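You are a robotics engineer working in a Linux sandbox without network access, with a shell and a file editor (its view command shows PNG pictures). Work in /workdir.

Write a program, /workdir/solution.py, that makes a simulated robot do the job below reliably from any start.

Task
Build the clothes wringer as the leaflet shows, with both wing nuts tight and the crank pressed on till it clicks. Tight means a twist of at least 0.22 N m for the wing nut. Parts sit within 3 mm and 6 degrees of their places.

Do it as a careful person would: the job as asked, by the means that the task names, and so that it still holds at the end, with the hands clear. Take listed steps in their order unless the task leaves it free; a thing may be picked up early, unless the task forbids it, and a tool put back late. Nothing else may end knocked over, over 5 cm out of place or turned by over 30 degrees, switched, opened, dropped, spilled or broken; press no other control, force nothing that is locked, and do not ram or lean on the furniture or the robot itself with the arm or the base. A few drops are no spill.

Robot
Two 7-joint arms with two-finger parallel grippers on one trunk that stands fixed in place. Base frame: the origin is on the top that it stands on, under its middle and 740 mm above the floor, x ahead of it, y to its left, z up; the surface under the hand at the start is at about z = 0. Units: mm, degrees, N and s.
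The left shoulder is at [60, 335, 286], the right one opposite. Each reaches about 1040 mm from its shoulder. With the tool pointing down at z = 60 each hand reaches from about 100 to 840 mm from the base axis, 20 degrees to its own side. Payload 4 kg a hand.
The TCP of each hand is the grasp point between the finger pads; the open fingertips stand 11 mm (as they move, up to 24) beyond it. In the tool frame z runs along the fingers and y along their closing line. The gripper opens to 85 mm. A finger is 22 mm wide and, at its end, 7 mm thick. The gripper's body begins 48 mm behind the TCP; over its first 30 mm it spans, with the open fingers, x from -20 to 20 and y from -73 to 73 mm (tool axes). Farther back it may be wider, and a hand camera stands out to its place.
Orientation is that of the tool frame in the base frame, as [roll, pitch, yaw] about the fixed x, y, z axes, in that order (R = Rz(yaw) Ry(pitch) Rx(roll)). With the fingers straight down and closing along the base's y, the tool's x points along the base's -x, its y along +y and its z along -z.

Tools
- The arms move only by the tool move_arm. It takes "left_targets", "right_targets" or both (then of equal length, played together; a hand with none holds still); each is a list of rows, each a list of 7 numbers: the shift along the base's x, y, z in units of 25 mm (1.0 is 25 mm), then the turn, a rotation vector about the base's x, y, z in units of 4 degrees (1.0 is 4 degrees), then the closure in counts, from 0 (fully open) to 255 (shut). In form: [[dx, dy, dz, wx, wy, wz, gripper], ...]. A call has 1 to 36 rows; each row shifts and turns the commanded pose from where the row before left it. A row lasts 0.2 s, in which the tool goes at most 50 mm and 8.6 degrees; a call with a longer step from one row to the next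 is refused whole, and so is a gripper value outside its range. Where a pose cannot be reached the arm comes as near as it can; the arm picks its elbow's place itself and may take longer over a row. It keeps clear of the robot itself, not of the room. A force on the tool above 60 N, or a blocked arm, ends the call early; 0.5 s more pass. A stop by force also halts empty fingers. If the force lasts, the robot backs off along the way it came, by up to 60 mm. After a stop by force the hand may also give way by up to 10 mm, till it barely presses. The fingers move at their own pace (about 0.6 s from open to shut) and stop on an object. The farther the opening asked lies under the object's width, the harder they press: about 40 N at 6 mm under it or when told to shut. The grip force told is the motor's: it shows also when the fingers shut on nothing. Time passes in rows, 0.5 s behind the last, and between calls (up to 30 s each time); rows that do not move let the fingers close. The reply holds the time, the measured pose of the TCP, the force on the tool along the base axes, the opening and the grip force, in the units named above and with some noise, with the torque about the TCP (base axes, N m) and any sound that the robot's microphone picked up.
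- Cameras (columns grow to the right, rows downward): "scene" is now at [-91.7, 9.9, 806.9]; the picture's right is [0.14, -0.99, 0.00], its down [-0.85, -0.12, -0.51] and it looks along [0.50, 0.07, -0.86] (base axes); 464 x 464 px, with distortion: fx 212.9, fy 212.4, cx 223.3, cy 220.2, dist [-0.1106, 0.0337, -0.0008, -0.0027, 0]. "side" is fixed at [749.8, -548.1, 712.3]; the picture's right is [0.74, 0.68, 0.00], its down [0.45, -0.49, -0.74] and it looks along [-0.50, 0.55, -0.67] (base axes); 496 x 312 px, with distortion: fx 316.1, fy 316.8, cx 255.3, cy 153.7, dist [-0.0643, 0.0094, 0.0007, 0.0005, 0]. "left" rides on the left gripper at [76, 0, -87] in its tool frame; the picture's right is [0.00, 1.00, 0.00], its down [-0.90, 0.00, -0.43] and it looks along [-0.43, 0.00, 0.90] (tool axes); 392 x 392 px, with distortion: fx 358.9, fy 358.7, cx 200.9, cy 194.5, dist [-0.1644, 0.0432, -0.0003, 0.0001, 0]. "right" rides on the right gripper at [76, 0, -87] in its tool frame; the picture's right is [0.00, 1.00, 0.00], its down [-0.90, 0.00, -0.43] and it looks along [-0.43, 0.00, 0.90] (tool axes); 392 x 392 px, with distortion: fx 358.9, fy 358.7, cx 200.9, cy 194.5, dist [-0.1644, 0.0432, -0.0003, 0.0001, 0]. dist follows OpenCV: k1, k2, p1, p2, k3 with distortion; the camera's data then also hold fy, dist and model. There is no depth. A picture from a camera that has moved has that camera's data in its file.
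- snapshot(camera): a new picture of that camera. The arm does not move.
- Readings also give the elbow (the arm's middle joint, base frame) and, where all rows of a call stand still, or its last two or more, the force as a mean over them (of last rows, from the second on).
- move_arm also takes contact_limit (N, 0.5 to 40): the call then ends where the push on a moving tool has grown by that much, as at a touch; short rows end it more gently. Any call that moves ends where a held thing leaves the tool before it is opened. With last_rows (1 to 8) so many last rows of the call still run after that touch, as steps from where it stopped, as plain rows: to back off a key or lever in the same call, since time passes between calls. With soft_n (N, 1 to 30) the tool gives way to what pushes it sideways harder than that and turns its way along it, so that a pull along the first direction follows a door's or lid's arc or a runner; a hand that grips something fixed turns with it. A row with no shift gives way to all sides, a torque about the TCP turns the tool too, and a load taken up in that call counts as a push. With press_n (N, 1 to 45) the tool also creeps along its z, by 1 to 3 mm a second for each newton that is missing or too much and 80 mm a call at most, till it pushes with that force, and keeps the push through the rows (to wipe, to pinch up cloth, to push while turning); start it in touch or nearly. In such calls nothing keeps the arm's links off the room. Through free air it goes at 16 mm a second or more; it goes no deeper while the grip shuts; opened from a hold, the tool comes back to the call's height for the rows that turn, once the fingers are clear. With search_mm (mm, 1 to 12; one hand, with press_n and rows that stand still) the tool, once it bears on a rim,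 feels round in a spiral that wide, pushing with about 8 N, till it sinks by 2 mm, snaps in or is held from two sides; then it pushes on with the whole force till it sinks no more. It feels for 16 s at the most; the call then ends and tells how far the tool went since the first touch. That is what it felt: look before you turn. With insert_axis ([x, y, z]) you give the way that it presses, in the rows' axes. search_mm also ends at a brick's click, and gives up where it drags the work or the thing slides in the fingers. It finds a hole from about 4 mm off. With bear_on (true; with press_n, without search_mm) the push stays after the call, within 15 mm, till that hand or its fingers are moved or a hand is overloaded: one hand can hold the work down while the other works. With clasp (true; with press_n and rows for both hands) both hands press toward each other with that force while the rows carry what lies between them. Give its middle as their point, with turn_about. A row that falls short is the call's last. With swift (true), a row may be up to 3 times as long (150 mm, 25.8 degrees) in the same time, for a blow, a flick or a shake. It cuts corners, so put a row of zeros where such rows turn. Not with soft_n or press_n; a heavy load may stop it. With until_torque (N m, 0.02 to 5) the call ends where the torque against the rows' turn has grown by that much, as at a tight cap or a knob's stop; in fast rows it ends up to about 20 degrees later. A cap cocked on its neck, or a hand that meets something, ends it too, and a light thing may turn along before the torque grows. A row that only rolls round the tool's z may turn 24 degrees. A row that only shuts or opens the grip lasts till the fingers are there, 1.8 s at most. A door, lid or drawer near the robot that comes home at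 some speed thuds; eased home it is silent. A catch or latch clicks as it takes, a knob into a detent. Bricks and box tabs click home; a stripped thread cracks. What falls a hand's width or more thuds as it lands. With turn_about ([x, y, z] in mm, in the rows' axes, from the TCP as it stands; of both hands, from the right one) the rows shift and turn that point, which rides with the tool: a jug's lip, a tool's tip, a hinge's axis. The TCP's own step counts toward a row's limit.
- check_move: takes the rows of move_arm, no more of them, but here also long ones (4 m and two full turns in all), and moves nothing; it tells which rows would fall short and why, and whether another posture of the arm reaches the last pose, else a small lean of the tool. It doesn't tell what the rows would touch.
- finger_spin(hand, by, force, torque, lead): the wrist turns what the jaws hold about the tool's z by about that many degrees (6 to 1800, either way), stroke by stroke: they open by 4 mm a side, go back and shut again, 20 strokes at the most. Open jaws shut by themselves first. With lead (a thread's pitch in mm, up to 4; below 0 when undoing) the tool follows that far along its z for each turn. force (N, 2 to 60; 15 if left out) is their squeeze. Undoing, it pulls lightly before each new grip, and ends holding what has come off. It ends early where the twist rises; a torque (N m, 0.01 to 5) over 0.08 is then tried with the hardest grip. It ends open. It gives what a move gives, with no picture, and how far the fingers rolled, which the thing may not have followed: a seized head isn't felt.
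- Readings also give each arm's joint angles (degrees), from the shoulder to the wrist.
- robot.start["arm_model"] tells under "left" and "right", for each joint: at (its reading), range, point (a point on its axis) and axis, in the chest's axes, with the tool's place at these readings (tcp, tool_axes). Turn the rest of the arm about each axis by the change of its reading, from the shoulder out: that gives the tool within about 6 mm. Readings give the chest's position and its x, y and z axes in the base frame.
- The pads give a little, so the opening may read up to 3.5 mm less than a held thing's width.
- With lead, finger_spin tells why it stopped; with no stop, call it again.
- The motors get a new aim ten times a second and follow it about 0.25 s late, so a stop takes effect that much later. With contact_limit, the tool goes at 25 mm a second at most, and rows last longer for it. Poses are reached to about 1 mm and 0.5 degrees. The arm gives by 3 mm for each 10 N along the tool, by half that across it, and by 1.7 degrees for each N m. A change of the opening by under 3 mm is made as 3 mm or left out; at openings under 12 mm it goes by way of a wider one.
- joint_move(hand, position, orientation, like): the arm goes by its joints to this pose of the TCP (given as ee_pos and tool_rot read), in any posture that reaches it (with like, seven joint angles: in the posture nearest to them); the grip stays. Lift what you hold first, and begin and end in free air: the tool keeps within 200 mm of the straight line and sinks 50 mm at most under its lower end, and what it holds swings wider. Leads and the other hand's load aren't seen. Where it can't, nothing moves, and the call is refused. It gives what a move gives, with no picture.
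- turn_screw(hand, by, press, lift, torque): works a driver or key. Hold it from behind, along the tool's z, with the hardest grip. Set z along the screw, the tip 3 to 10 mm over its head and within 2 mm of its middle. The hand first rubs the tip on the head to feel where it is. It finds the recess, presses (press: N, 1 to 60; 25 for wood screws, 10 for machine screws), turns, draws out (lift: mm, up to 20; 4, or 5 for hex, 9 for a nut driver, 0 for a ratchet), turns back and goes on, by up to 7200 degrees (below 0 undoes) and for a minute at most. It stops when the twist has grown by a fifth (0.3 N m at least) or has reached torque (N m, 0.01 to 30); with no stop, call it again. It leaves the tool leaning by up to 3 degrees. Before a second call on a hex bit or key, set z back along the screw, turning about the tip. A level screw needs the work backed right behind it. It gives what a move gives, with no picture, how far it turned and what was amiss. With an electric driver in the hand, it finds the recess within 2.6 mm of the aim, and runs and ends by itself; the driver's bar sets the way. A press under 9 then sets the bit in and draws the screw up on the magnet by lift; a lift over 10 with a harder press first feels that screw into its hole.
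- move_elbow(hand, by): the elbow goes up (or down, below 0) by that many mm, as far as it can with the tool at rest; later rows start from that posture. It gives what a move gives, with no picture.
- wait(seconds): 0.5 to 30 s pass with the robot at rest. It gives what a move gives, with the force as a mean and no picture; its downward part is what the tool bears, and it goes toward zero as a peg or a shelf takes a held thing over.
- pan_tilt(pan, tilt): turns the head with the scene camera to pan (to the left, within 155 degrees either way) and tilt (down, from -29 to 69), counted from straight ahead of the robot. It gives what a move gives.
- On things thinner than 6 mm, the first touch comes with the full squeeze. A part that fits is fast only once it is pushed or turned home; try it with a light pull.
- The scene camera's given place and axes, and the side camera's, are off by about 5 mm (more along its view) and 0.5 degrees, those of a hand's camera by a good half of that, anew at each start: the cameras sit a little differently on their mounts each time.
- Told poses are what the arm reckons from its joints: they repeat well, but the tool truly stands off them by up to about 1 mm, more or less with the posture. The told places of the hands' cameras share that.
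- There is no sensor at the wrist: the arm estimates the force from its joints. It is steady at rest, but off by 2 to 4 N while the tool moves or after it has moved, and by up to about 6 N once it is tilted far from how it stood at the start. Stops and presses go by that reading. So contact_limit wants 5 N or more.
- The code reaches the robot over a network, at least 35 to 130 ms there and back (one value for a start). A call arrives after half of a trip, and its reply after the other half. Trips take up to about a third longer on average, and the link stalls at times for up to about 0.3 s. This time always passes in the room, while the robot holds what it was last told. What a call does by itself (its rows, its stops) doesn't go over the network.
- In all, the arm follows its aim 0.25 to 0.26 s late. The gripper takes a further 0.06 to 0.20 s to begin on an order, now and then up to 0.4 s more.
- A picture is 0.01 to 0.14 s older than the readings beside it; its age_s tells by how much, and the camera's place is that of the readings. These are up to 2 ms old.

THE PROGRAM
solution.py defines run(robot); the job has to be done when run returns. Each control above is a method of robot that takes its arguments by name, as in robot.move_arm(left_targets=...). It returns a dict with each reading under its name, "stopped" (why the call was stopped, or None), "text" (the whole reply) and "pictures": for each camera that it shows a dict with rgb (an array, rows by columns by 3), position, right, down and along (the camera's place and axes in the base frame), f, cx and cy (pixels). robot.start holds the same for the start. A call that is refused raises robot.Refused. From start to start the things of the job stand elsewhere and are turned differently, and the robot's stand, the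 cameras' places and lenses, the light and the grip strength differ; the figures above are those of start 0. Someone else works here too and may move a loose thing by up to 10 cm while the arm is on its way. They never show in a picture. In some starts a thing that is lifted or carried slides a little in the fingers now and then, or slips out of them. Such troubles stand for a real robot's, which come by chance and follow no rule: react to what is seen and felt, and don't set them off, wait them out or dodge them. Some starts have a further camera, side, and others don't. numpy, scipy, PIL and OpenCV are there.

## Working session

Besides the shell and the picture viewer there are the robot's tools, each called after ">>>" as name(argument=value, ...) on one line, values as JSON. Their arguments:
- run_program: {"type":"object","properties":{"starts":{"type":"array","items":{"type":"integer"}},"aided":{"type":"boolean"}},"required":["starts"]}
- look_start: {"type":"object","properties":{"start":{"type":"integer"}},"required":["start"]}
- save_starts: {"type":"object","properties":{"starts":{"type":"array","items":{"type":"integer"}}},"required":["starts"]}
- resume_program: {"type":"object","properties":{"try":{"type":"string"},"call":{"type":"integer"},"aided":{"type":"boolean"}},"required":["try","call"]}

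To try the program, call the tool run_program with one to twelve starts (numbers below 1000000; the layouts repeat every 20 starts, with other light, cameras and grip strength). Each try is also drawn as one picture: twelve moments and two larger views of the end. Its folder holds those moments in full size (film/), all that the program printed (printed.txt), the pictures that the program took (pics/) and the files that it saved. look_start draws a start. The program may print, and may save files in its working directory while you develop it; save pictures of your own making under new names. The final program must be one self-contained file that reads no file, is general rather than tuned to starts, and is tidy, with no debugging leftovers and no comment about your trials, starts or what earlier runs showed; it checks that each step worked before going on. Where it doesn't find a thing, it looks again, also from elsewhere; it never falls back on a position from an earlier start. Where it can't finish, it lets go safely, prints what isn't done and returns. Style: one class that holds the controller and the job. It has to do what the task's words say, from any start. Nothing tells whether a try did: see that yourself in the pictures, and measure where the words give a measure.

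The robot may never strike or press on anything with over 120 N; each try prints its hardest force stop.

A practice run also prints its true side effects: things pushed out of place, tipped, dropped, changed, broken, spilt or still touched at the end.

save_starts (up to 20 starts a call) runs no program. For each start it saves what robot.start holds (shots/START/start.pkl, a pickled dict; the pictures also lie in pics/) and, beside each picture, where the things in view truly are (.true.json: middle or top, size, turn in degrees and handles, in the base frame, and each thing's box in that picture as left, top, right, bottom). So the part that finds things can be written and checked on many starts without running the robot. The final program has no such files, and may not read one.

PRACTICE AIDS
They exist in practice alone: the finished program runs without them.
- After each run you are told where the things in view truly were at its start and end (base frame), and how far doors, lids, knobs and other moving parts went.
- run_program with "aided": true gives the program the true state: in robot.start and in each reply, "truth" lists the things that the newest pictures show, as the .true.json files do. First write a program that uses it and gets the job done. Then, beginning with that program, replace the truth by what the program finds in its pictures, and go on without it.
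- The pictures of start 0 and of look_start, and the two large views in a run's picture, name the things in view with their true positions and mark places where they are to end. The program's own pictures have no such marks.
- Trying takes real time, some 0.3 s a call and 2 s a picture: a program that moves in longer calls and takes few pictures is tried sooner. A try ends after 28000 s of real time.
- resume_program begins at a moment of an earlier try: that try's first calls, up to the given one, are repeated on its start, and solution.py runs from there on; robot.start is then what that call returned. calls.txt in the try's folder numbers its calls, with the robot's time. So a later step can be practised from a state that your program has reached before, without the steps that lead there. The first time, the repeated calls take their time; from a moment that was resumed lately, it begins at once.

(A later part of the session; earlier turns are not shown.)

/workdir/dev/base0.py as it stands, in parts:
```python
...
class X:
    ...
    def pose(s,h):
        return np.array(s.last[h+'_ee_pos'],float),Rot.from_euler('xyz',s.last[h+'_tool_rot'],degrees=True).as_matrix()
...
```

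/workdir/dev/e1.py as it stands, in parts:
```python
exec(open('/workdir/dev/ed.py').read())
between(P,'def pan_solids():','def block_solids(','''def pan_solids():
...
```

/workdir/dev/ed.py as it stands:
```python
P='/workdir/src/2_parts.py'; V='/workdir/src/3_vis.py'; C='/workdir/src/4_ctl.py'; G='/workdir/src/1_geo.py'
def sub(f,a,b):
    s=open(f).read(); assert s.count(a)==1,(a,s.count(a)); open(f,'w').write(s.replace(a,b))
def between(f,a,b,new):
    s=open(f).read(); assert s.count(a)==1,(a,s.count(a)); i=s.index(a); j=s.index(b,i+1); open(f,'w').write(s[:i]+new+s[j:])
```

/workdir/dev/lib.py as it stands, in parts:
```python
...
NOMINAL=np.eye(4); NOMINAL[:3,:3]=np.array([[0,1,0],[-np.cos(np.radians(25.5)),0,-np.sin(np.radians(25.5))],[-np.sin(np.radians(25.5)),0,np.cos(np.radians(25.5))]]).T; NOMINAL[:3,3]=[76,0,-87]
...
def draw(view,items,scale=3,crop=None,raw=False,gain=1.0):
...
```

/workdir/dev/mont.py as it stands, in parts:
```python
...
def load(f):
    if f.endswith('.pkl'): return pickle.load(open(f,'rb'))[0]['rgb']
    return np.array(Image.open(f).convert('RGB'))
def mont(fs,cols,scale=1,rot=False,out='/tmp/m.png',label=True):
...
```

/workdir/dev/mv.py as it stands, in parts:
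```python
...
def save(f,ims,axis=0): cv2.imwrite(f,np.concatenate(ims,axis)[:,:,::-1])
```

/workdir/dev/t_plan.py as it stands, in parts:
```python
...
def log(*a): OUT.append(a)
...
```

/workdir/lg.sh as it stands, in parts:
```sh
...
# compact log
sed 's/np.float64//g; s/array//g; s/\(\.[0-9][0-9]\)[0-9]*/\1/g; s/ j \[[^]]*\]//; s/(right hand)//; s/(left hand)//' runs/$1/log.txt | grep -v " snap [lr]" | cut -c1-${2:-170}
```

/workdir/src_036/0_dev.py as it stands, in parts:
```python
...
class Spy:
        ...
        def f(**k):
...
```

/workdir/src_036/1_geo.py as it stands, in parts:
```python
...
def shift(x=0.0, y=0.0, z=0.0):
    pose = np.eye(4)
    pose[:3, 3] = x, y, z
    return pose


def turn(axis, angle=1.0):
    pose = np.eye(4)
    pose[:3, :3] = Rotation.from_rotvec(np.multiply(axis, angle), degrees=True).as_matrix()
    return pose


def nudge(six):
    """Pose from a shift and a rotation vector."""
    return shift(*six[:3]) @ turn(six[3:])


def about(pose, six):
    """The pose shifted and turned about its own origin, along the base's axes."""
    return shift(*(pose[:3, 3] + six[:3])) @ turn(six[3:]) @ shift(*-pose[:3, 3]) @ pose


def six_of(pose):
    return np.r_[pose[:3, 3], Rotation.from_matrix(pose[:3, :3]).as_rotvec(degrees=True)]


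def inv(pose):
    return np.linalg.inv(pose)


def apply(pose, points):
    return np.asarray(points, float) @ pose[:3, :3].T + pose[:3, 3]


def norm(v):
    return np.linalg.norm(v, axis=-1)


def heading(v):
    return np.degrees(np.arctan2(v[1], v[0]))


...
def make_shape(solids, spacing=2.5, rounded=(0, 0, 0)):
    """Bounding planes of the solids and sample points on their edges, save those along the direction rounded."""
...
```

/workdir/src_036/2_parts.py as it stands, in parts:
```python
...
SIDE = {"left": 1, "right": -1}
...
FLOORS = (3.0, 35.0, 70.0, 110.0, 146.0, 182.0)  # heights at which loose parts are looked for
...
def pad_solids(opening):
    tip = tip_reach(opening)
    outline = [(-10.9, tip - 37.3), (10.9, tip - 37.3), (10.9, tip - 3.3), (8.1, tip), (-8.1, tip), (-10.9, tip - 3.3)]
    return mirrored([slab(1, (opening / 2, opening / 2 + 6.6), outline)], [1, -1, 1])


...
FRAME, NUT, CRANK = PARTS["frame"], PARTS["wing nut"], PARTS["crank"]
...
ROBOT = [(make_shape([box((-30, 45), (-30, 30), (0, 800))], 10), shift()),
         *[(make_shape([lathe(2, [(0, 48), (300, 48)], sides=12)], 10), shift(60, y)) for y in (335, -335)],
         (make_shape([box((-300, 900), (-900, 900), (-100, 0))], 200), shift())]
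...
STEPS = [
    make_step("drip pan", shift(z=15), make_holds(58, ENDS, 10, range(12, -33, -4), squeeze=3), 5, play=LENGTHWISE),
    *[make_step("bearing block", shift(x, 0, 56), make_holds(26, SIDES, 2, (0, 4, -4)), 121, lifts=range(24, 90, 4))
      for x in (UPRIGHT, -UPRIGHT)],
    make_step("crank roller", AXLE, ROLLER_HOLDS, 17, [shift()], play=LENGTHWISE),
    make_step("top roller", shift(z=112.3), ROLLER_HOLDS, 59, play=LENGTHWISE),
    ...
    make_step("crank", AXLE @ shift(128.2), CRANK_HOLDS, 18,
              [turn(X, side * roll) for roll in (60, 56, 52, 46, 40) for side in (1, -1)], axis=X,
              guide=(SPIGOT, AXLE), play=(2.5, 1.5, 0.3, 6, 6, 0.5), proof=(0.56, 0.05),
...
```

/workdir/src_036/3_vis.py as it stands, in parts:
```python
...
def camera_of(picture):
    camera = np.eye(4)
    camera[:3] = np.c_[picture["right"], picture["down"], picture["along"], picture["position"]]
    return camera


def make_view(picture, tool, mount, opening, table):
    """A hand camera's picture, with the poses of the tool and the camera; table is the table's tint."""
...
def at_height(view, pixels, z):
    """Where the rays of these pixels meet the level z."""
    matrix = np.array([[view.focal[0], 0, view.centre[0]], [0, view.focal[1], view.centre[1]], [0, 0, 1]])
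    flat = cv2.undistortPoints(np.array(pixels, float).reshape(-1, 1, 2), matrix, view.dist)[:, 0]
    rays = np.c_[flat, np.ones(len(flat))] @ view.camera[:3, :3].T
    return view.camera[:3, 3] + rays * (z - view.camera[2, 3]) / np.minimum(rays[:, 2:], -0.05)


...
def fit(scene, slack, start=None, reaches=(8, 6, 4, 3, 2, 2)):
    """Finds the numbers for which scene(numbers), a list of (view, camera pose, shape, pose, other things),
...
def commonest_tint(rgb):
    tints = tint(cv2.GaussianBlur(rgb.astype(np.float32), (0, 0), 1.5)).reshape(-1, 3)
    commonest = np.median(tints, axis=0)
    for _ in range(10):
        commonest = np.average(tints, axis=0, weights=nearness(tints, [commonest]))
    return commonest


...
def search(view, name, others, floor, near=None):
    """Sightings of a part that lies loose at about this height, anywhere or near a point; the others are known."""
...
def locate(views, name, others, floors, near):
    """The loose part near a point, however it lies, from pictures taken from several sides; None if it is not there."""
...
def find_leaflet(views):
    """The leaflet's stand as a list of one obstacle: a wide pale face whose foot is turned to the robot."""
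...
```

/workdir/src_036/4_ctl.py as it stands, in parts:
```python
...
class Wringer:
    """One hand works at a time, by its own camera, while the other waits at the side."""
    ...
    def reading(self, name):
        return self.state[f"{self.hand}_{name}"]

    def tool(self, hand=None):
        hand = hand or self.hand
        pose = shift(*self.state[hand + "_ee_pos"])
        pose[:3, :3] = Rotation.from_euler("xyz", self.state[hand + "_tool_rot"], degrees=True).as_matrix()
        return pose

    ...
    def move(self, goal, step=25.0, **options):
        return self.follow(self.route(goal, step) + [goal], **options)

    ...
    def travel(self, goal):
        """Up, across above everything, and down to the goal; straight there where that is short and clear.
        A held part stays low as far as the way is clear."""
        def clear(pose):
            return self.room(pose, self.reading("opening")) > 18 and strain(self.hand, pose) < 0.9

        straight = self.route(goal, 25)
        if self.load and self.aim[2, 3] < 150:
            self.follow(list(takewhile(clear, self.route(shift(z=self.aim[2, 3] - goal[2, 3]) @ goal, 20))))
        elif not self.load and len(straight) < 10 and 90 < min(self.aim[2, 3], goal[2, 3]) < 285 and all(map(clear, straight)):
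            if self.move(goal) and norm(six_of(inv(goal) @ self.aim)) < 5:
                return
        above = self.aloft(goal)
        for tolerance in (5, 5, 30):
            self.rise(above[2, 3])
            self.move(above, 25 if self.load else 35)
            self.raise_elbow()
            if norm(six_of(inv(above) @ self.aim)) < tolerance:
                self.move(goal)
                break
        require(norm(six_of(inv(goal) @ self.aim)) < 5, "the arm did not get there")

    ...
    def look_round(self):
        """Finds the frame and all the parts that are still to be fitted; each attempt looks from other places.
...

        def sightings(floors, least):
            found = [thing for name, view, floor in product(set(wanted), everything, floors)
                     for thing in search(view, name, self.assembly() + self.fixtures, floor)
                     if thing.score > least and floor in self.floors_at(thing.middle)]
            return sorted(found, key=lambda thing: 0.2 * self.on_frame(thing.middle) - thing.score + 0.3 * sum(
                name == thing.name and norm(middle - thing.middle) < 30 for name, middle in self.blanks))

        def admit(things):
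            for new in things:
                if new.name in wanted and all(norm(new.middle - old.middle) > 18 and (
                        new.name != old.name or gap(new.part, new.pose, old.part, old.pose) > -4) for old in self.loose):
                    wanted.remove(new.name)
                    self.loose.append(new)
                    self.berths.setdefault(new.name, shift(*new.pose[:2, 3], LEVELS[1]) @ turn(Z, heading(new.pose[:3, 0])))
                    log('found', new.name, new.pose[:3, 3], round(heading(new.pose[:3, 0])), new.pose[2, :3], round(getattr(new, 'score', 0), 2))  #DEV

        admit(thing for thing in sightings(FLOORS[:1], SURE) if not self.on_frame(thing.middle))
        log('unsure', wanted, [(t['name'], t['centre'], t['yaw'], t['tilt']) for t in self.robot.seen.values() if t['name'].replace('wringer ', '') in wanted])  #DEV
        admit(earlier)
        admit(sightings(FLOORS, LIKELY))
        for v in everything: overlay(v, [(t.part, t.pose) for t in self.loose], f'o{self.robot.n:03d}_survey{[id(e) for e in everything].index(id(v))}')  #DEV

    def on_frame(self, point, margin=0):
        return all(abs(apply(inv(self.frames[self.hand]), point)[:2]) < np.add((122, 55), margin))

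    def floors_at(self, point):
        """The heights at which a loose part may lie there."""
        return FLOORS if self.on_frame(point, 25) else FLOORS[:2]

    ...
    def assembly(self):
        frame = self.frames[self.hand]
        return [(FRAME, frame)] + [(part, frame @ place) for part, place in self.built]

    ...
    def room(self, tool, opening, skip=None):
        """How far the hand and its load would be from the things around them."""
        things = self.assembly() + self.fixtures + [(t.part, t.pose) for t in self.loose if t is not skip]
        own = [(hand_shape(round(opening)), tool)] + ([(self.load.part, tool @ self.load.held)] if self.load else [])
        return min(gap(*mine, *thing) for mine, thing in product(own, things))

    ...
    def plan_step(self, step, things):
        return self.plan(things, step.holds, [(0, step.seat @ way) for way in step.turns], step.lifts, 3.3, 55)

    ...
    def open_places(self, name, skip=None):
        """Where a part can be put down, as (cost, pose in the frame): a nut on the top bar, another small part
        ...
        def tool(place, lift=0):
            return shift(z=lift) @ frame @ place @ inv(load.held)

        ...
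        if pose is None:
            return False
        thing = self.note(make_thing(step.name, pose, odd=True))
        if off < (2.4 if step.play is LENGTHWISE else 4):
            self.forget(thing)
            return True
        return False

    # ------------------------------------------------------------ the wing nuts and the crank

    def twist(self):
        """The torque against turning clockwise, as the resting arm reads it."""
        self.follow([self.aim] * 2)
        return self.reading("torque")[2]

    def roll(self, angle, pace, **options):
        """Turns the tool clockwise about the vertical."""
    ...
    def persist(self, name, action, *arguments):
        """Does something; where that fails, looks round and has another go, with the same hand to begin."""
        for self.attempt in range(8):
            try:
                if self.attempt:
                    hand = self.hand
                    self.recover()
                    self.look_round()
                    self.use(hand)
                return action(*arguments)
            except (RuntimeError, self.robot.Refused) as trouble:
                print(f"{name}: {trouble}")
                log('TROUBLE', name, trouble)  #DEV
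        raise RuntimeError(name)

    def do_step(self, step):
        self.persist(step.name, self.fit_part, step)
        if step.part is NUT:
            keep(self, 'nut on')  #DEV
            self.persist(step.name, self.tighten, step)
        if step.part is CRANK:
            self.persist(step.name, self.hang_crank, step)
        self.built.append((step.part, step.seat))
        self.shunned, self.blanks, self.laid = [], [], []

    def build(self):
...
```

```bash
cd /workdir; cat dev/lib.py | head -40; cat > dev/rep.py <<'E'
# helpers to rebuild views from a final-build run: R=Run('036_start315', frame (x,y,yaw))
exec(open('/workdir/dev/lib.py').read())
from PIL import Image
FINE=(5,4,3,2,2)
def pic(f):
    d=json.load(open(f[:-3]+'json')); d['rgb']=np.array(Image.open(f).convert('RGB')); return d
class Run:
    def __init__(s,name,F):
        s.D=f'runs/{name}/pics/'; s.F=F
        s.fs=sorted([f for f in glob.glob(s.D+'*.png') if not f.split('/')[-1].startswith('000')],key=lambda f:int(f.split('/')[-1].split('_')[0]))
        s.table={h:commonest_tint(pic([f for f in s.fs if h in f][0])['rgb']) for h in SIDE}; s.M={h:NOMINAL for h in SIDE}; s.F0={}
        for h in SIDE:
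            cal=[s.view(f) for f in s.fs[5:11] if h in f]; pads=make_shape(pad_solids(85.2)); bare=[SimpleNamespace(**{**vars(v),'blockers':[]}) for v in cal]
            un=lambda n:(NOMINAL@nudge(n[3:]),about(F,[*n[:2],0,0,0,n[2]]))
            sc=lambda n:[(v,v.tool@un(n)[0],FRAME,un(n)[1],()) for v in cal]+[(v,v.tool@un(n)[0],pads,v.tool,()) for v in bare]
            s.M[h],s.F0[h]=un(fit(sc,[6,6,3,2,2.5,3.5,.2,.2,.2],reaches=(20,16,12,8,6,4,3,2,2)))
    def view(s,f,opening=85):
        if isinstance(f,int): f=[g for g in s.fs if int(g.split('/')[-1].split('_')[0])==f][0]
        h=f.split('_')[-1][:-4]; p=pic(f); return make_view(p,camera_of(p)@inv(NOMINAL),s.M[h],opening,s.table[h])
E
grep ^315 dev/e036.txt | cut -c1-60; ls runs/036_start315/pics | grep png | awk -F_ '$1>=600 && $1<=830' | sort -n | tr '\n' ' '
```

```text
import sys,pickle,json,glob,os,time
sys.path.insert(0,'/workdir/dev')
from mont import mont
import re
_src=''.join(open(f'/workdir/src/{f}').read() for f in ('1_geo.py','0_dev.py','2_parts.py','3_vis.py'))
exec(_src)
def log(*a): print(*a)
SETS=['/workdir/runs/006_start3','/workdir/runs/006_start16']+[f'/workdir/runs/007_start{s}' for s in (12,25,49,77,104,131)]
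NOMINAL=np.eye(4); NOMINAL[:3,:3]=np.array([[0,1,0],[-np.cos(np.radians(25.5)),0,-np.sin(np.radians(25.5))],[-np.sin(np.radians(25.5)),0,np.cos(np.radians(25.5))]]).T; NOMINAL[:3,3]=[76,0,-87]
CAL=pickle.load(open('/workdir/dev/cal.pkl','rb'))
TABLE={D+h[:4]:tint(np.median(np.vstack([pickle.load(open(f'{D}/{h}_s{i}.pkl','rb'))[0]['rgb'].reshape(-1,3) for i in (0,1)]),0)) for D in SETS for h in SIDE}
def V(f,cal=None):
    p,o=pickle.load(open(f,'rb'))[:2]
    tool=camera_of(p)@inv(NOMINAL)
    v=make_view(p,tool,NOMINAL if cal is None else NOMINAL@nudge(cal[3:9]),85,TABLE.get(f.rsplit('/',1)[0]+f.rsplit('/',1)[1][:4],np.array([.22,-.33,4.8]))); v.name=f; v.truth=o.get('truth'); return v
def L(D,h,n,cal=True): return V(f'{D}/{h}_{n}.pkl' if os.path.exists(f'{D}/{h}_{n}.pkl') else f'{D}/{n}.pkl',CAL[D,h] if cal else None)
def O(f):
    """a view saved by overlay"""
    d=pickle.load(open(f,'rb')) if isinstance(f,str) else f
    v=make_view(dict(rgb=d['rgb'],f=d['focal'][0],fy=d['focal'][1],cx=d['centre'][0],cy=d['centre'][1],dist=d['dist']),d['tool'],inv(d['tool'])@d['camera'],d.get('opening',85),d.get('table',np.array([.22,-.33,4.8]))); v.poses=d['poses']; v.name=f; return v
def truth(d,name=None): return [t for t in json.load(open(d+'/truth.json')) if name in (None,t['name'])]
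def draw(view,items,scale=3,crop=None,raw=False,gain=1.0):
    im=cv2.resize((view.rgb*gain).clip(0,255).astype(np.uint8),None,fx=scale,fy=scale,interpolation=cv2.INTER_CUBIC)
    allp=[]
    for it in items:
        _,px,nn=seen_edges(view,*it)
        allp.append(px)
        if not raw:
            for q in px: cv2.circle(im,tuple(int(round(x)) for x in (q+0.5)*scale-0.5),1,(0,255,255),-1)
    if crop:
        c=(np.vstack(allp).min(0)+np.vstack(allp).max(0))/2*scale if sum(map(len,allp)) else np.array(im.shape[1::-1])/2
        im=cv2.getRectSubPix(im,(crop,crop),tuple(np.round(c)))
    return im[::-1,::-1].copy()
def ortho(view,pose,u,v,res=6,grid=10,gain=1.0):
    U,W=np.meshgrid(np.arange(u[0],u[1],1/res),np.arange(v[1],v[0],-1/res))
    im=sample(view.rgb,project(view,apply(pose,np.stack([U,W,0*U],-1)))); im=(im*gain).clip(0,255).astype(np.uint8)
    for a in range(int(np.ceil(u[0]/grid))*grid,int(u[1]),grid):
        x=int(round((a-u[0])*res)); im[::6,x]=(0,255,255); cv2.putText(im,str(a),(x+2,12),0,0.4,(255,255,255),1)
    for b in range(int(np.ceil(v[0]/grid))*grid+grid*(v[0]%grid==0),int(v[1]),grid):
        y=int(round((v[1]-b)*res)); im[y,::6]=(0,255,255); cv2.putText(im,str(b),(0,y-2),0,0.4,(255,255,255),1)
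315: 389 1 95;389 1 26 95;382 96 56 95;397 -93 132 95;397 -9
600_right.png 603_right.png 616_right.png 618_right.png 623_right.png 625_right.png 627_right.png 629_right.png 634_right.png 638_right.png 641_right.png 649_right.png 660_right.png 662_right.png 664_right.png 669_right.png 674_right.png 677_right.png 684_right.png 692_right.png 696_right.png 698_right.png 704_right.png 708_right.png 711_right.png 718_right.png 726_right.png 728_right.png 730_right.png 735_right.png 739_right.png 743_right.png 750_right.png 761_right.png 765_right.png 769_right.png 777_left.png 781_left.png 790_right.png 795_right.png 799_right.png 803_right.png 805_right.png 807_right.png 812_right.png 816_right.png 819_right.png 827_right.png 830_right.png 
```

```bash
cd /workdir; cat > dev/t_315.py <<'E'
exec(open('/workdir/dev/rep.py').read())
R=Run('036_start315',shift(389,1,0)@turn(Z,95))
print(R.F0['right'][:3,3])
for ids in ((625,627,629),(660,662,664),(692,696,698),(726,728,730),(803,805,807)):
    vs=[R.view(i) for i in ids]
    near=at_height(vs[0],[vs[0].centre],12)[0]
    t=locate(vs,'leaf spring',[(FRAME,R.F0['right'])]+ROBOT,FLOORS[:2],near)
    if t: 
        print(ids,near,t.pose[:3,3],t.pose[2,:3],heading(t.pose[:3,0]),t.odd,t.shown)
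        Image.fromarray(np.hstack([draw(v,[(t.part,t.pose)],1.5) for v in vs])).save(f'/tmp/s{ids[0]}.png')
    else: print(ids,near,None)
mont([f'/tmp/s{i}.png' for i in (625,660,692,803) if os.path.exists(f'/tmp/s{i}.png')],1,0.8,out='/tmp/m.png')
E
OMP_NUM_THREADS=1 python3 dev/t_315.py
```

```text
[388.27   2.2    0.  ]
(625, 627, 629) [ 331.12 -320.42   12.  ] [ 328.97 -318.39    3.59] [ 0. -0.  1.] -179.96283171077255 False [  0.92   0.95 706.  ]
(660, 662, 664) [ 329.34 -316.22   12.  ] [ 326.44 -312.28   24.28] [ 0.14 -0.03 -0.99] -68.7081331595799 True [  0.96   0.94 895.  ]
(692, 696, 698) [ 330.56 -314.75   12.  ] [ 327.53 -319.43   13.28] [-0.08 -0.02  1.  ] 92.63651999923663 True [  0.96   0.94 723.  ]
(726, 728, 730) [ 329.22 -303.63   12.  ] [ 329.78 -322.51   13.49] [0.08 0.04 1.  ] -88.78591067707221 True [  0.95   0.94 877.  ]
(803, 805, 807) [ 327.58 -322.1    12.  ] [ 328.21 -317.39   14.  ] [-0.08 -0.01  1.  ] 91.41209918373777 True [  0.95   0.94 790.  ]
```

View /tmp/m.png

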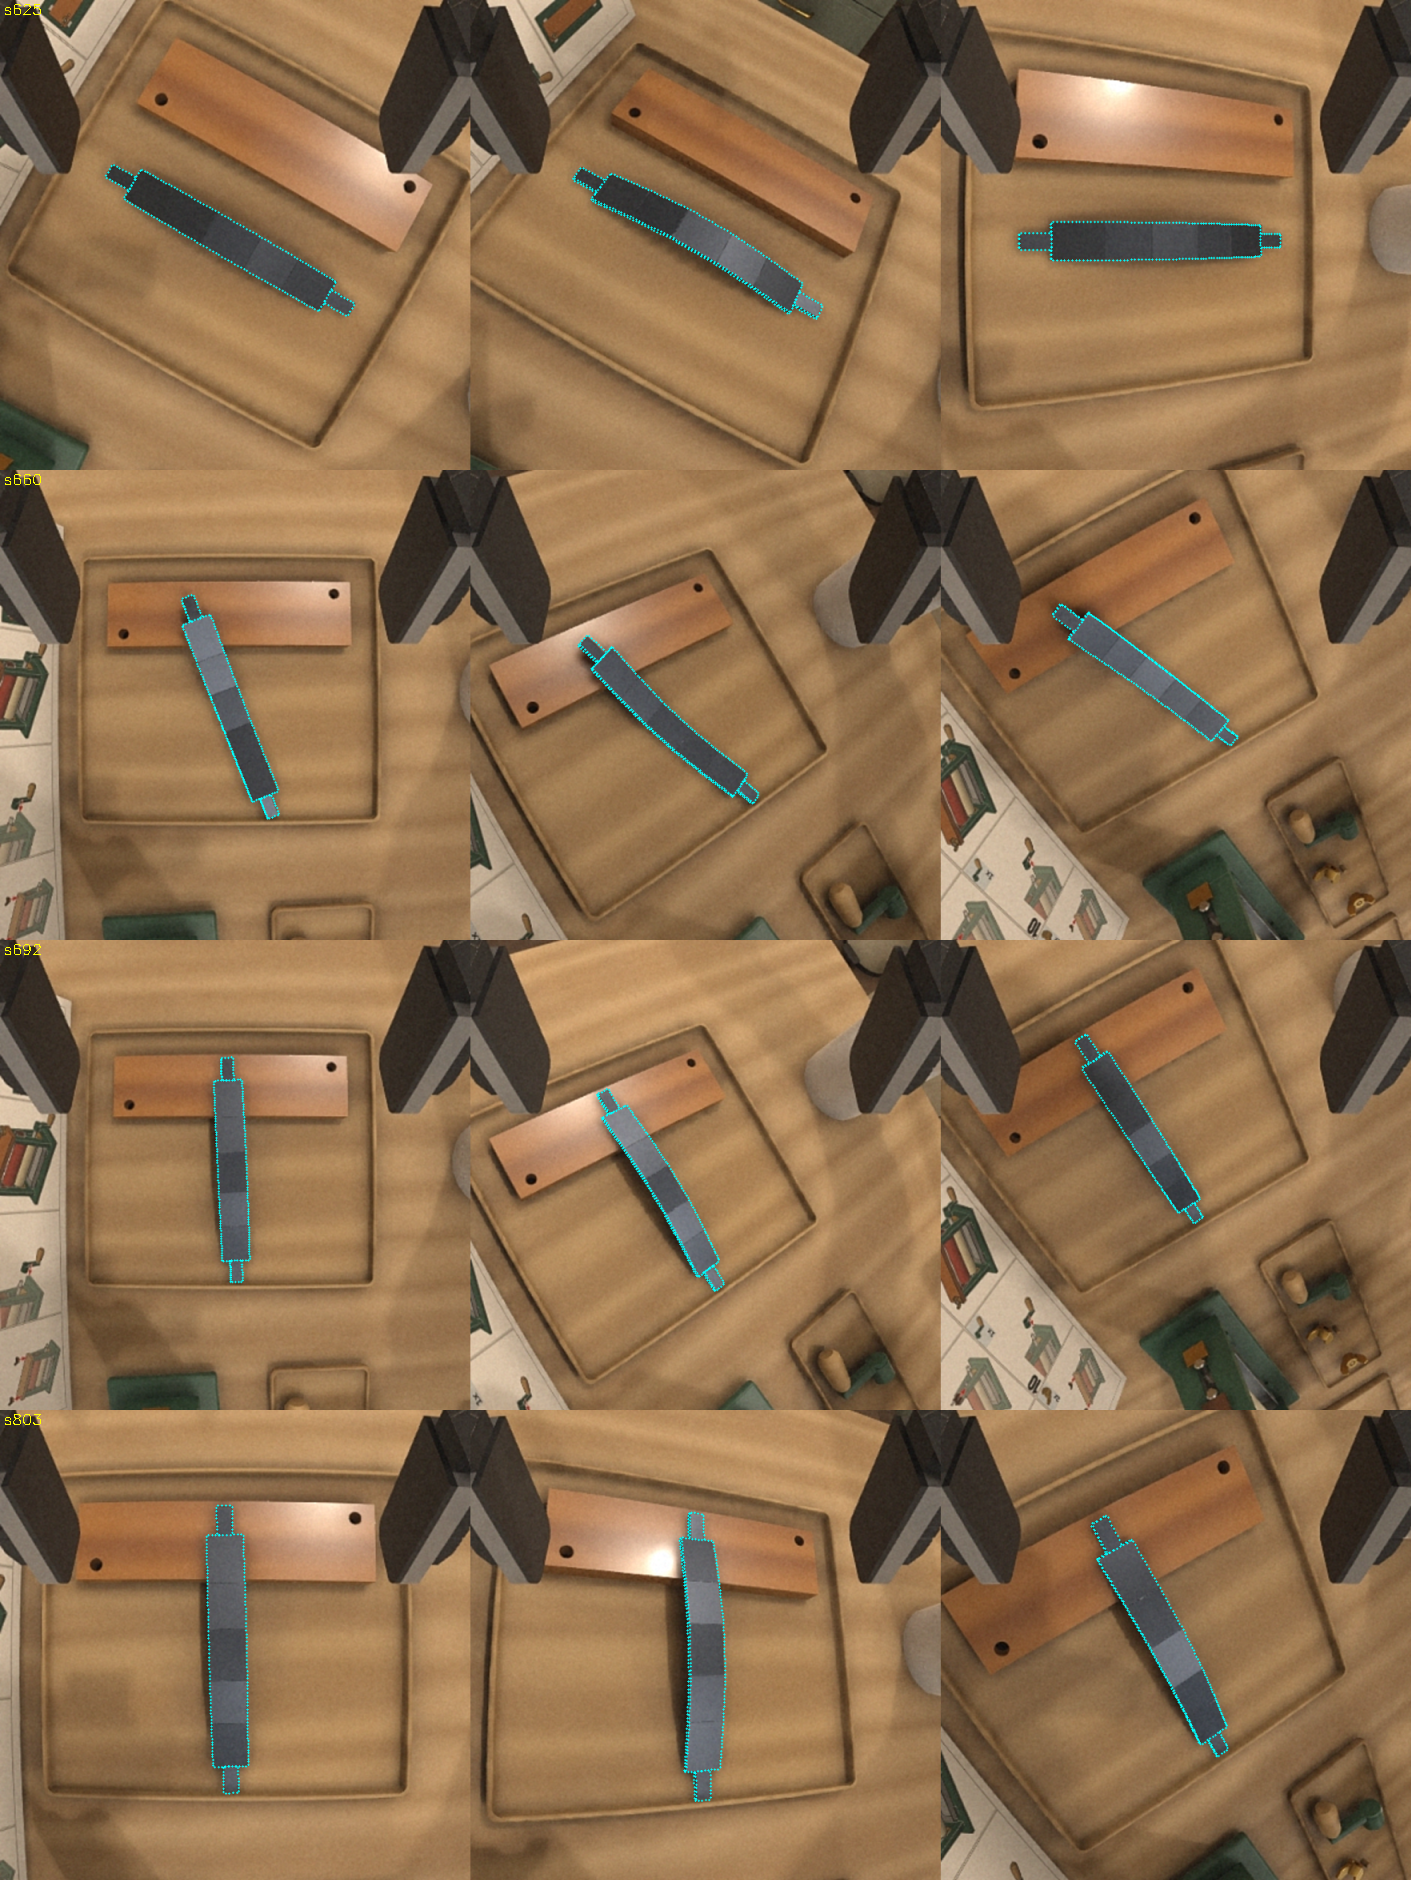

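```bash
cd /workdir; cat dev/t_survey.py | head -40; ls runs/036_start315/pics | grep png | awk -F_ '$1<=300' | sort -n | tr '\n' ' '; python3 - <<'E'
import json,glob
for f in sorted(glob.glob('/workdir/runs/036_start315/pics/*.json'),key=lambda f:int(f.split('/')[-1].split('_')[0])):
    d=json.load(open(f))
    if d['position'][2]>425 and d['along'][2]<-0.995: print(f.split('/')[-1],[round(x) for x in d['position']])
E
```

```text
import sys; A=sys.argv[1:]; sys.path.insert(0,'/workdir/dev')
exec(open('/workdir/dev/lib.py').read())
ims=[]
for D in A:
    f=sorted(glob.glob(D+'/o*_survey0.pkl'),key=lambda f:int(f.split('/o')[-1].split('_')[0]))[0]
    d=[pickle.load(open(f.replace('survey0',f'survey{i}'),'rb')) for i in range(5)]
    for i in range(5): d[i]['table']=commonest_tint(d[0 if i<2 else 2]['rgb'])
    views=[O(e) for e in d]; fix=ROBOT+find_leaflet(views); others=[(FRAME,d[0]['frame'])]+fix
    s=int(D.split('start')[1])%20; T={}
    for g in glob.glob(f'/workdir/shots/{s}/**/*.true.json',recursive=True):
        e=json.load(open(g)); e=e if isinstance(e,list) else e.get('things',e)
        for t in e: T[t['name'],tuple(t['centre'])]=t
    out=[]
    for name in PARTS:
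        if name=='frame': continue
        sg=[x for v in views for x in search(v,name,others,3.0)]
        mids=[apply(true_pose(t),PARTS[name].core.mean(0)) for t in T.values() if t['name'].replace('wringer ','')==name]
        good=[max([x.score for x in sg if norm((x.middle-m)[:2])<12+PARTS[name].radius/5]+[0]) for m in mids]
        bad=max([x.score for x in sg if min(norm((x.middle-m)[:2]) for m in mids)>12+PARTS[name].radius/2]+[0])
        out.append(f"{name[:2]}{name[-2:]} "+'/'.join(f'{g:.2f}' for g in good)+f'({bad:.1f})'+'!'*int(min(good)<max(bad,1.0)))
    print(D[-3:],len(fix)-len(ROBOT),' '.join(out),flush=True)
000_left.png 000_right.png 000_scene.png 000_side.png 012_left.png 016_left.png 026_right.png 031_right.png 036_right.png 041_right.png 046_right.png 051_right.png 061_left.png 066_left.png 071_left.png 074_left.png 076_left.png 078_left.png 088_right.png 092_right.png 103_right.png 107_right.png 112_right.png 121_left.png 125_left.png 134_right.png 137_right.png 139_right.png 148_left.png 150_left.png 152_left.png 161_right.png 166_right.png 169_right.png 178_right.png 190_right.png 194_right.png 198_right.png 207_left.png 211_left.png 220_right.png 222_right.png 224_right.png 233_left.png 235_left.png 237_left.png 240_left.png 244_left.png 247_left.png 254_left.png 259_left.png 263_left.png 267_left.png 271_left.png 280_left.png 282_left.png 284_left.png 293_right.png 295_right.png 297_right.png 012_left.json [331, 400, 439]
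016_left.json [330, 200, 439]
026_right.json [329, -400, 440]
031_right.json [330, -199, 441]
036_right.json [330, 1, 440]
103_right.json [330, -400, 440]
107_right.json [330, -200, 440]
112_right.json [330, 1, 440]
121_left.json [330, 399, 439]
125_left.json [330, 199, 440]
190_right.json [249, -461, 441]
194_right.json [250, -260, 441]
198_right.json [249, -60, 441]
207_left.json [250, 459, 439]
211_left.json [250, 260, 440]
761_right.json [330, -400, 441]
765_right.json [330, -199, 441]
769_right.json [330, 0, 441]
777_left.json [331, 400, 439]
781_left.json [329, 200, 440]
790_right.json [386, 4, 476]
839_right.json [387, 4, 477]
887_right.json [384, 7, 505]
```

```bash
cd /workdir; cat > dev/t_315b.py <<'E'
exec(open('/workdir/dev/rep.py').read())
R=Run('036_start315',shift(389,1,0)@turn(Z,95))
for ids in ((12,16,26,31,36),(103,107,112,121,125),(190,194,198,207,211),(761,765,769,777,781)):
    vs=[R.view(i) for i in ids]; fix=ROBOT+find_leaflet(vs); others=[(FRAME,R.F0['right'])]+fix
    for name in ('top bar','drip pan','leaf spring'):
        sg=sorted([(x.score,i,x) for i,v in zip(ids,vs) for x in search(v,name,others,3.0)],key=lambda e:-e[0])
        print(ids[0],name,[(round(s,2),i,x.pose[:3,3].round().tolist(),round(heading(x.pose[:3,0])),round(x.pose[2,2])) for s,i,x in sg[:4]])
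mont([R.D+f'{i:03d}_right.png' for i in (26,31,103,107,190,194)],3,1.2,True)
E
OMP_NUM_THREADS=1 python3 dev/t_315b.py | sed 's/np.float64//g'
```

```text
12 top bar [((1.5), 26, [329.0, -400.0, 4.0], -180, 1), ((1.5), 26, [329.0, -400.0, 4.0], -180, 1), ((1.5), 26, [329.0, -400.0, 4.0], 0, 1), ((1.5), 26, [329.0, -400.0, 4.0], 0, 1)]
12 drip pan [((1.38), 16, [330.0, 244.0, 3.0], -180, 1), ((1.38), 16, [330.0, 244.0, 3.0], 0, 1), ((1.35), 16, [330.0, 242.0, 25.0], 0, -1), ((1.35), 16, [330.0, 242.0, 25.0], -180, -1)]
12 leaf spring [((1.6), 31, [329.0, -319.0, 3.0], 0, 1), ((1.59), 26, [328.0, -318.0, 3.0], -180, 1), ((1.59), 26, [328.0, -318.0, 3.0], 0, 1), ((1.59), 31, [329.0, -318.0, 3.0], -180, 1)]
103 top bar [((1.5), 103, [328.0, -400.0, 3.0], -180, 1), ((1.5), 103, [328.0, -400.0, 3.0], -180, 1), ((1.5), 103, [328.0, -400.0, 3.0], 0, 1), ((1.5), 103, [328.0, -400.0, 3.0], 0, 1)]
103 drip pan [((1.32), 125, [301.0, 254.0, 3.0], -180, 1), ((1.32), 125, [301.0, 254.0, 3.0], 0, 1), ((1.31), 125, [301.0, 254.0, 3.0], -180, 1), ((1.31), 125, [301.0, 254.0, 3.0], 0, 1)]
103 leaf spring [((1.6), 103, [328.0, -318.0, 3.0], -180, 1), ((1.6), 103, [328.0, -318.0, 3.0], 0, 1), ((1.6), 103, [328.0, -318.0, 3.0], -180, 1), ((1.6), 103, [328.0, -318.0, 3.0], 0, 1)]
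190 top bar [((1.53), 190, [328.0, -400.0, 3.0], -180, 1), ((1.53), 190, [328.0, -400.0, 3.0], -180, 1), ((1.53), 190, [328.0, -400.0, 3.0], 0, 1), ((1.53), 190, [328.0, -400.0, 3.0], 0, 1)]
190 drip pan [((1.22), 198, [394.0, 4.0, 25.0], 96, -1), ((1.22), 198, [394.0, 4.0, 25.0], -84, -1), ((1.18), 198, [393.0, 12.0, 25.0], 96, -1), ((1.18), 198, [393.0, 12.0, 25.0], -84, -1)]
190 leaf spring [((1.58), 194, [328.0, -318.0, 3.0], 0, 1), ((1.58), 194, [328.0, -318.0, 3.0], -180, 1), ((1.55), 194, [328.0, -318.0, 3.0], 0, 1), ((1.55), 194, [328.0, -318.0, 3.0], -180, 1)]
761 top bar [((1.41), 761, [329.0, -399.0, 3.0], 180, 1), ((1.41), 761, [329.0, -399.0, 3.0], 0, 1), ((1.41), 761, [329.0, -399.0, 3.0], 180, 1), ((1.41), 761, [329.0, -399.0, 3.0], 0, 1)]
761 drip pan [((1.12), 769, [351.0, -3.0, 32.0], 95, 0), ((1.1), 769, [352.0, -11.0, 32.0], 95, 0), ((1.09), 769, [351.0, 5.0, 32.0], 95, 0), ((0.99), 769, [378.0, -5.0, 32.0], -87, 0)]
761 leaf spring [((1.6), 761, [328.0, -316.0, 3.0], -89, 1), ((1.6), 761, [328.0, -316.0, 3.0], 91, 1), ((1.6), 761, [328.0, -316.0, 3.0], -89, 1), ((1.6), 761, [328.0, -316.0, 3.0], 91, 1)]
```

View /tmp/m.png

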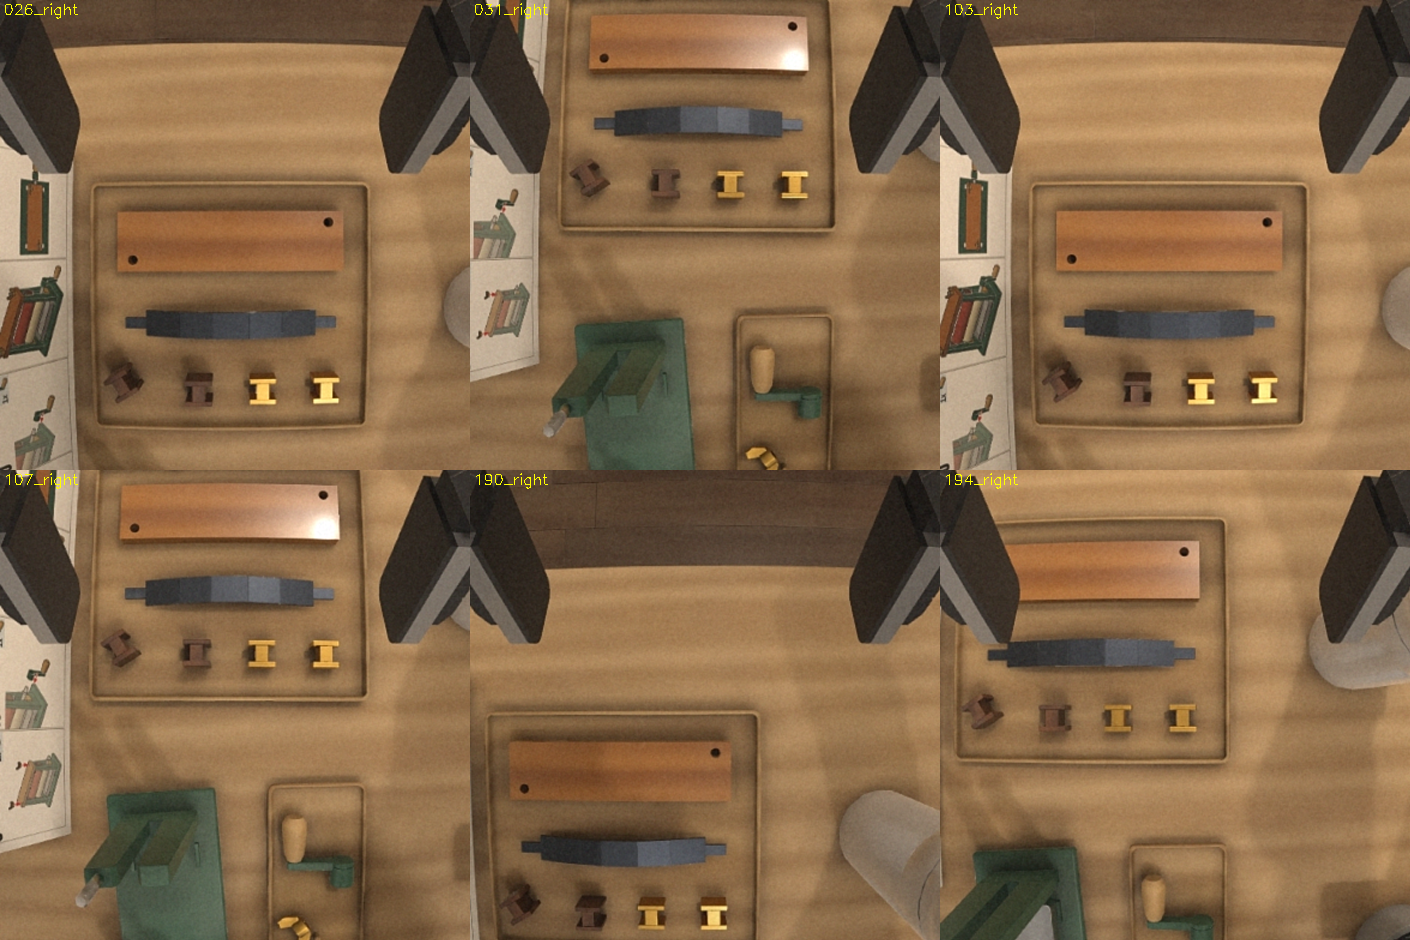

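```bash
cd /workdir; cat > dev/rep2.py <<'E'
exec(open('/workdir/dev/rep.py').read())
_lines=[]; _ded=False
for line in open('/workdir/src/4_ctl.py'):
    if line.rstrip().endswith('#DEV0'): _ded=True; continue
    if line.rstrip().endswith('#DEV'): continue
    if _ded: line=line[4:]; _ded=False
    _lines.append(line)
exec(''.join(_lines))
def offline(R,done=0):
    w=Wringer.__new__(Wringer); w.hand='right'; w.mount=dict(R.M); w.frames=dict(R.F0); w.berths={}; w.fixtures=list(ROBOT)
    w.todo=STEPS[done:]; w.built=[(s.part,s.seat) for s in STEPS[:done]]; w.loose,w.shunned,w.blanks,w.laid=[],[],[],[]; w.load=None; w.attempt=0
    return w
def replay(w,R,ids):
    hs={h:[] for h in SIDE}
    for i in ids:
        f=[g for g in R.fs if int(g.split('/')[-1].split('_')[0])==i][0]; hs[f.split('_')[-1][:-4]].append(R.view(i))
    w.survey=lambda *a:hs; w.look_round()
    print(ids[0],[(t.name,t.pose[:3,3].round().tolist(),round(heading(t.pose[:3,0])),round(float(t.pose[2,2])),round(float(getattr(t,'score',0)),2)) for t in w.loose],flush=True)
E
cat > dev/t_315c.py <<'E'
exec(open('/workdir/dev/rep2.py').read())
R=Run('036_start315',shift(389,1,0)@turn(Z,95)); w=offline(R)
for ids in ((12,16,26,31,36),(103,107,112,121,125),(190,194,198,207,211)): replay(w,R,ids); w.attempt+=1
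w.loose=[t for t in w.loose if t.name in ('top bar','leaf spring','drip pan','crank','wing nut')]
w.built=[(s.part,s.seat) for s in STEPS[:7]]
sp=[t for t in w.loose if t.name=='leaf spring']
print(w.plan_step(STEPS[7],sp) is not None)
for c,p in w.open_places('leaf spring',sp[0]): print(round(c,2),six_of(w.frames['right']@p))
E
OMP_NUM_THREADS=1 python3 dev/t_315c.py | head -40
```

```text
12 [('leaf spring', [329.0, -319.0, 3.0], 0, 1, 1.6), ('crank', [216.0, -26.0, 15.0], -89, 0, 1.52), ('top roller', [315.0, 321.0, 23.0], 180, 1, 1.5), ('top bar', [329.0, -400.0, 4.0], -180, 1, 1.5), ('bearing block', [297.0, -253.0, 14.0], -89, 1, 1.47), ('crank roller', [312.0, 391.0, 23.0], 0, 1, 1.43), ('wing nut', [250.0, 19.0, 12.0], 128, 0, 1.4), ('drip pan', [330.0, 244.0, 3.0], -180, 1, 1.38), ('bearing block', [236.0, -255.0, 14.0], 91, 1, 1.38), ('pressure block', [359.0, -253.0, 17.0], -90, 1, 1.36), ('pressure block', [435.0, -260.0, 17.0], 123, 1, 1.28), ('wing nut', [238.0, 108.0, 3.0], -179, 1, 1.24)]
103 [('leaf spring', [328.0, -318.0, 3.0], -180, 1, 1.6), ('crank', [215.0, -26.0, 15.0], -89, 0, 1.53), ('top bar', [328.0, -400.0, 3.0], -180, 1, 1.5), ('bearing block', [297.0, -253.0, 14.0], 91, 1, 1.48), ('top roller', [315.0, 321.0, 23.0], -180, 1, 1.45), ('bearing block', [236.0, -254.0, 14.0], 91, 1, 1.42), ('crank roller', [312.0, 391.0, 23.0], 0, 1, 1.4), ('wing nut', [250.0, 19.0, 12.0], 128, 0, 1.4), ('pressure block', [359.0, -253.0, 17.0], -90, 1, 1.35), ('pressure block', [435.0, -260.0, 17.0], 123, 1, 1.34), ('drip pan', [301.0, 254.0, 3.0], -180, 1, 1.32), ('wing nut', [236.0, 109.0, 3.0], 1, 1, 1.28)]
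190 [('leaf spring', [328.0, -318.0, 3.0], 0, 1, 1.58), ('top bar', [328.0, -400.0, 3.0], -180, 1, 1.53), ('bearing block', [236.0, -254.0, 14.0], 91, 1, 1.52), ('bearing block', [297.0, -253.0, 14.0], 90, 1, 1.46), ('crank', [216.0, -25.0, 15.0], -89, 0, 1.45), ('crank roller', [312.0, 391.0, 23.0], 0, 1, 1.43), ('top roller', [315.0, 321.0, 23.0], 0, 1, 1.35), ('pressure block', [360.0, -254.0, 17.0], 92, 1, 1.32), ('wing nut', [250.0, 19.0, 12.0], 130, 0, 1.3), ('wing nut', [236.0, 109.0, 3.0], -179, 1, 1.26), ('pressure block', [435.0, -260.0, 17.0], 122, 1, 1.19), ('drip pan', [318.0, -322.0, 32.0], -180, 0, 1.08)]
True
1.59 [ 328.96 -318.5    78.95  -35.35   35.07   85.35]
1.8 [ 328.96 -318.5    95.8   -46.95   46.58   81.33]
1.59 [ 328.96 -318.5    78.95  -35.    -35.28  -84.5 ]
1.8 [ 328.96 -318.5    95.8   -46.49  -46.86  -80.53]
```

```bash
cd /workdir
cat dev/t_hang3.py; python3 - <<'E'
exec(open('dev/ed.py').read())
between(C,'''        def sightings(floors, least):''','''        def admit(things):''','''        def suspicion(thing):
            """It speaks against a sighting that it is on the frame or on another part, or has led nowhere before."""
            covering = any(old.name != thing.name and norm((apply(old.pose, old.part.core) - thing.middle)[:, :2]).min() < 8
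                           for old in self.loose)
            blanks = sum(name == thing.name and norm(middle - thing.middle) < 30 for name, middle in self.blanks)
            return 0.2 * self.on_frame(thing.middle) + 0.3 * (covering + blanks)

        def sightings(floors, least):
            found = [thing for name, view, floor in product(set(wanted), everything, floors)
                     for thing in search(view, name, self.assembly() + self.fixtures, floor)
                     if thing.score > least and floor in self.floors_at(thing.middle)]
            return sorted(found, key=lambda thing: suspicion(thing) - thing.score)

''')
sub(C,"if not self.on_frame(thing.middle))\n        log('unsure'","if not suspicion(thing))\n        log('unsure'")
sub(C,'''        self.built.append((step.part, step.seat))
''','''        self.built.append((step.part, step.seat))
        self.loose = [thing for thing in self.loose if any(thing.part is later.part for later in self.todo[1:])]
''')
sub(C,"for self.attempt in range(8):","for self.attempt in range(12):")
sub(C,"                self.move(goal)\n                break\n",'''                self.move(goal, **({"contact_limit": 20} if self.room(goal, self.reading("opening")) < 30 else {}))
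                break
''')
sub(P,"range(12, -33, -4), squeeze=3), 5","range(12, -33, -4)), 5")
sub(P,"for roll in (60, 56, 52, 46, 40)","for roll in (56, 47.5, 36.5)")
E
grep -n "squeeze\|, 3)" src/2_parts.py
```

```text
import sys; A=sys.argv[1:]
exec(open('/workdir/dev/t_plan.py').read().split("if __name__")[0])
st=STEPS[-1]
for s in map(int,A):
    w=world(s); w.choose_crank_end(); w.loose=[]; w.built=[(t.part,t.seat) for t in STEPS[:-1]]
    seat=w.frames['left']@st.seat; print(s,seat[:3,3].round())
    for rolled in ((50,5) if s==7 else (50,)):
      for hand in SIDE:
        ways=[[shift(*apply(seat@turn(X,a),HANDLE)-seat[:3,3])@seat@h.tool for a in (rolled,-3.5)] for h in HANDLE_HOLDS]
        print('  ',rolled,hand,' | '.join('%.2f/%.2f r%.0f'%(max(strain(hand,t) for t in way),strain(hand,shift(z=290-way[0][2,3])@way[0]),min(w.room(t,36) for t in way)) for way in ways))
140:    points = np.random.default_rng(0).uniform(np.vstack(body).min(0), np.vstack(body).max(0), (4000, 3))
174:def make_holds(width, yaws, depth, offsets=(0,), leans=(10, 20, 0, -10, -20), squeeze=8, lying=shift(), cost=0.0):
179:        width=width, squeeze=squeeze, cost=cost + abs(offset - offsets[0]) / 150 + abs(lean - leans[0]) / 100)
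183:def make_pinches(width, at, across=Y, offsets=(0,), squeeze=8, cost=0.0):
187:            for hold in make_holds(width, ENDS, 0, offsets, [lean], squeeze, lying, cost)]
229:    "drip pan": (make_pinches(58, (0, 0, 11), Y, (0, 30, -30, 58, -58), 3)
230:                 + [hold for y in (16, -16) for hold in make_pinches(22, (0, y, 11), Z, (0, 40, -40), 3)],
298:                holds.append(SimpleNamespace(tool=inv(thing.pose) @ tool, width=width, squeeze=width,
354:    return strain(hand, pose) + 0.15 * min(strain(hand, raised), 3) + 0.6 * (1 + pose[2, 2])
```

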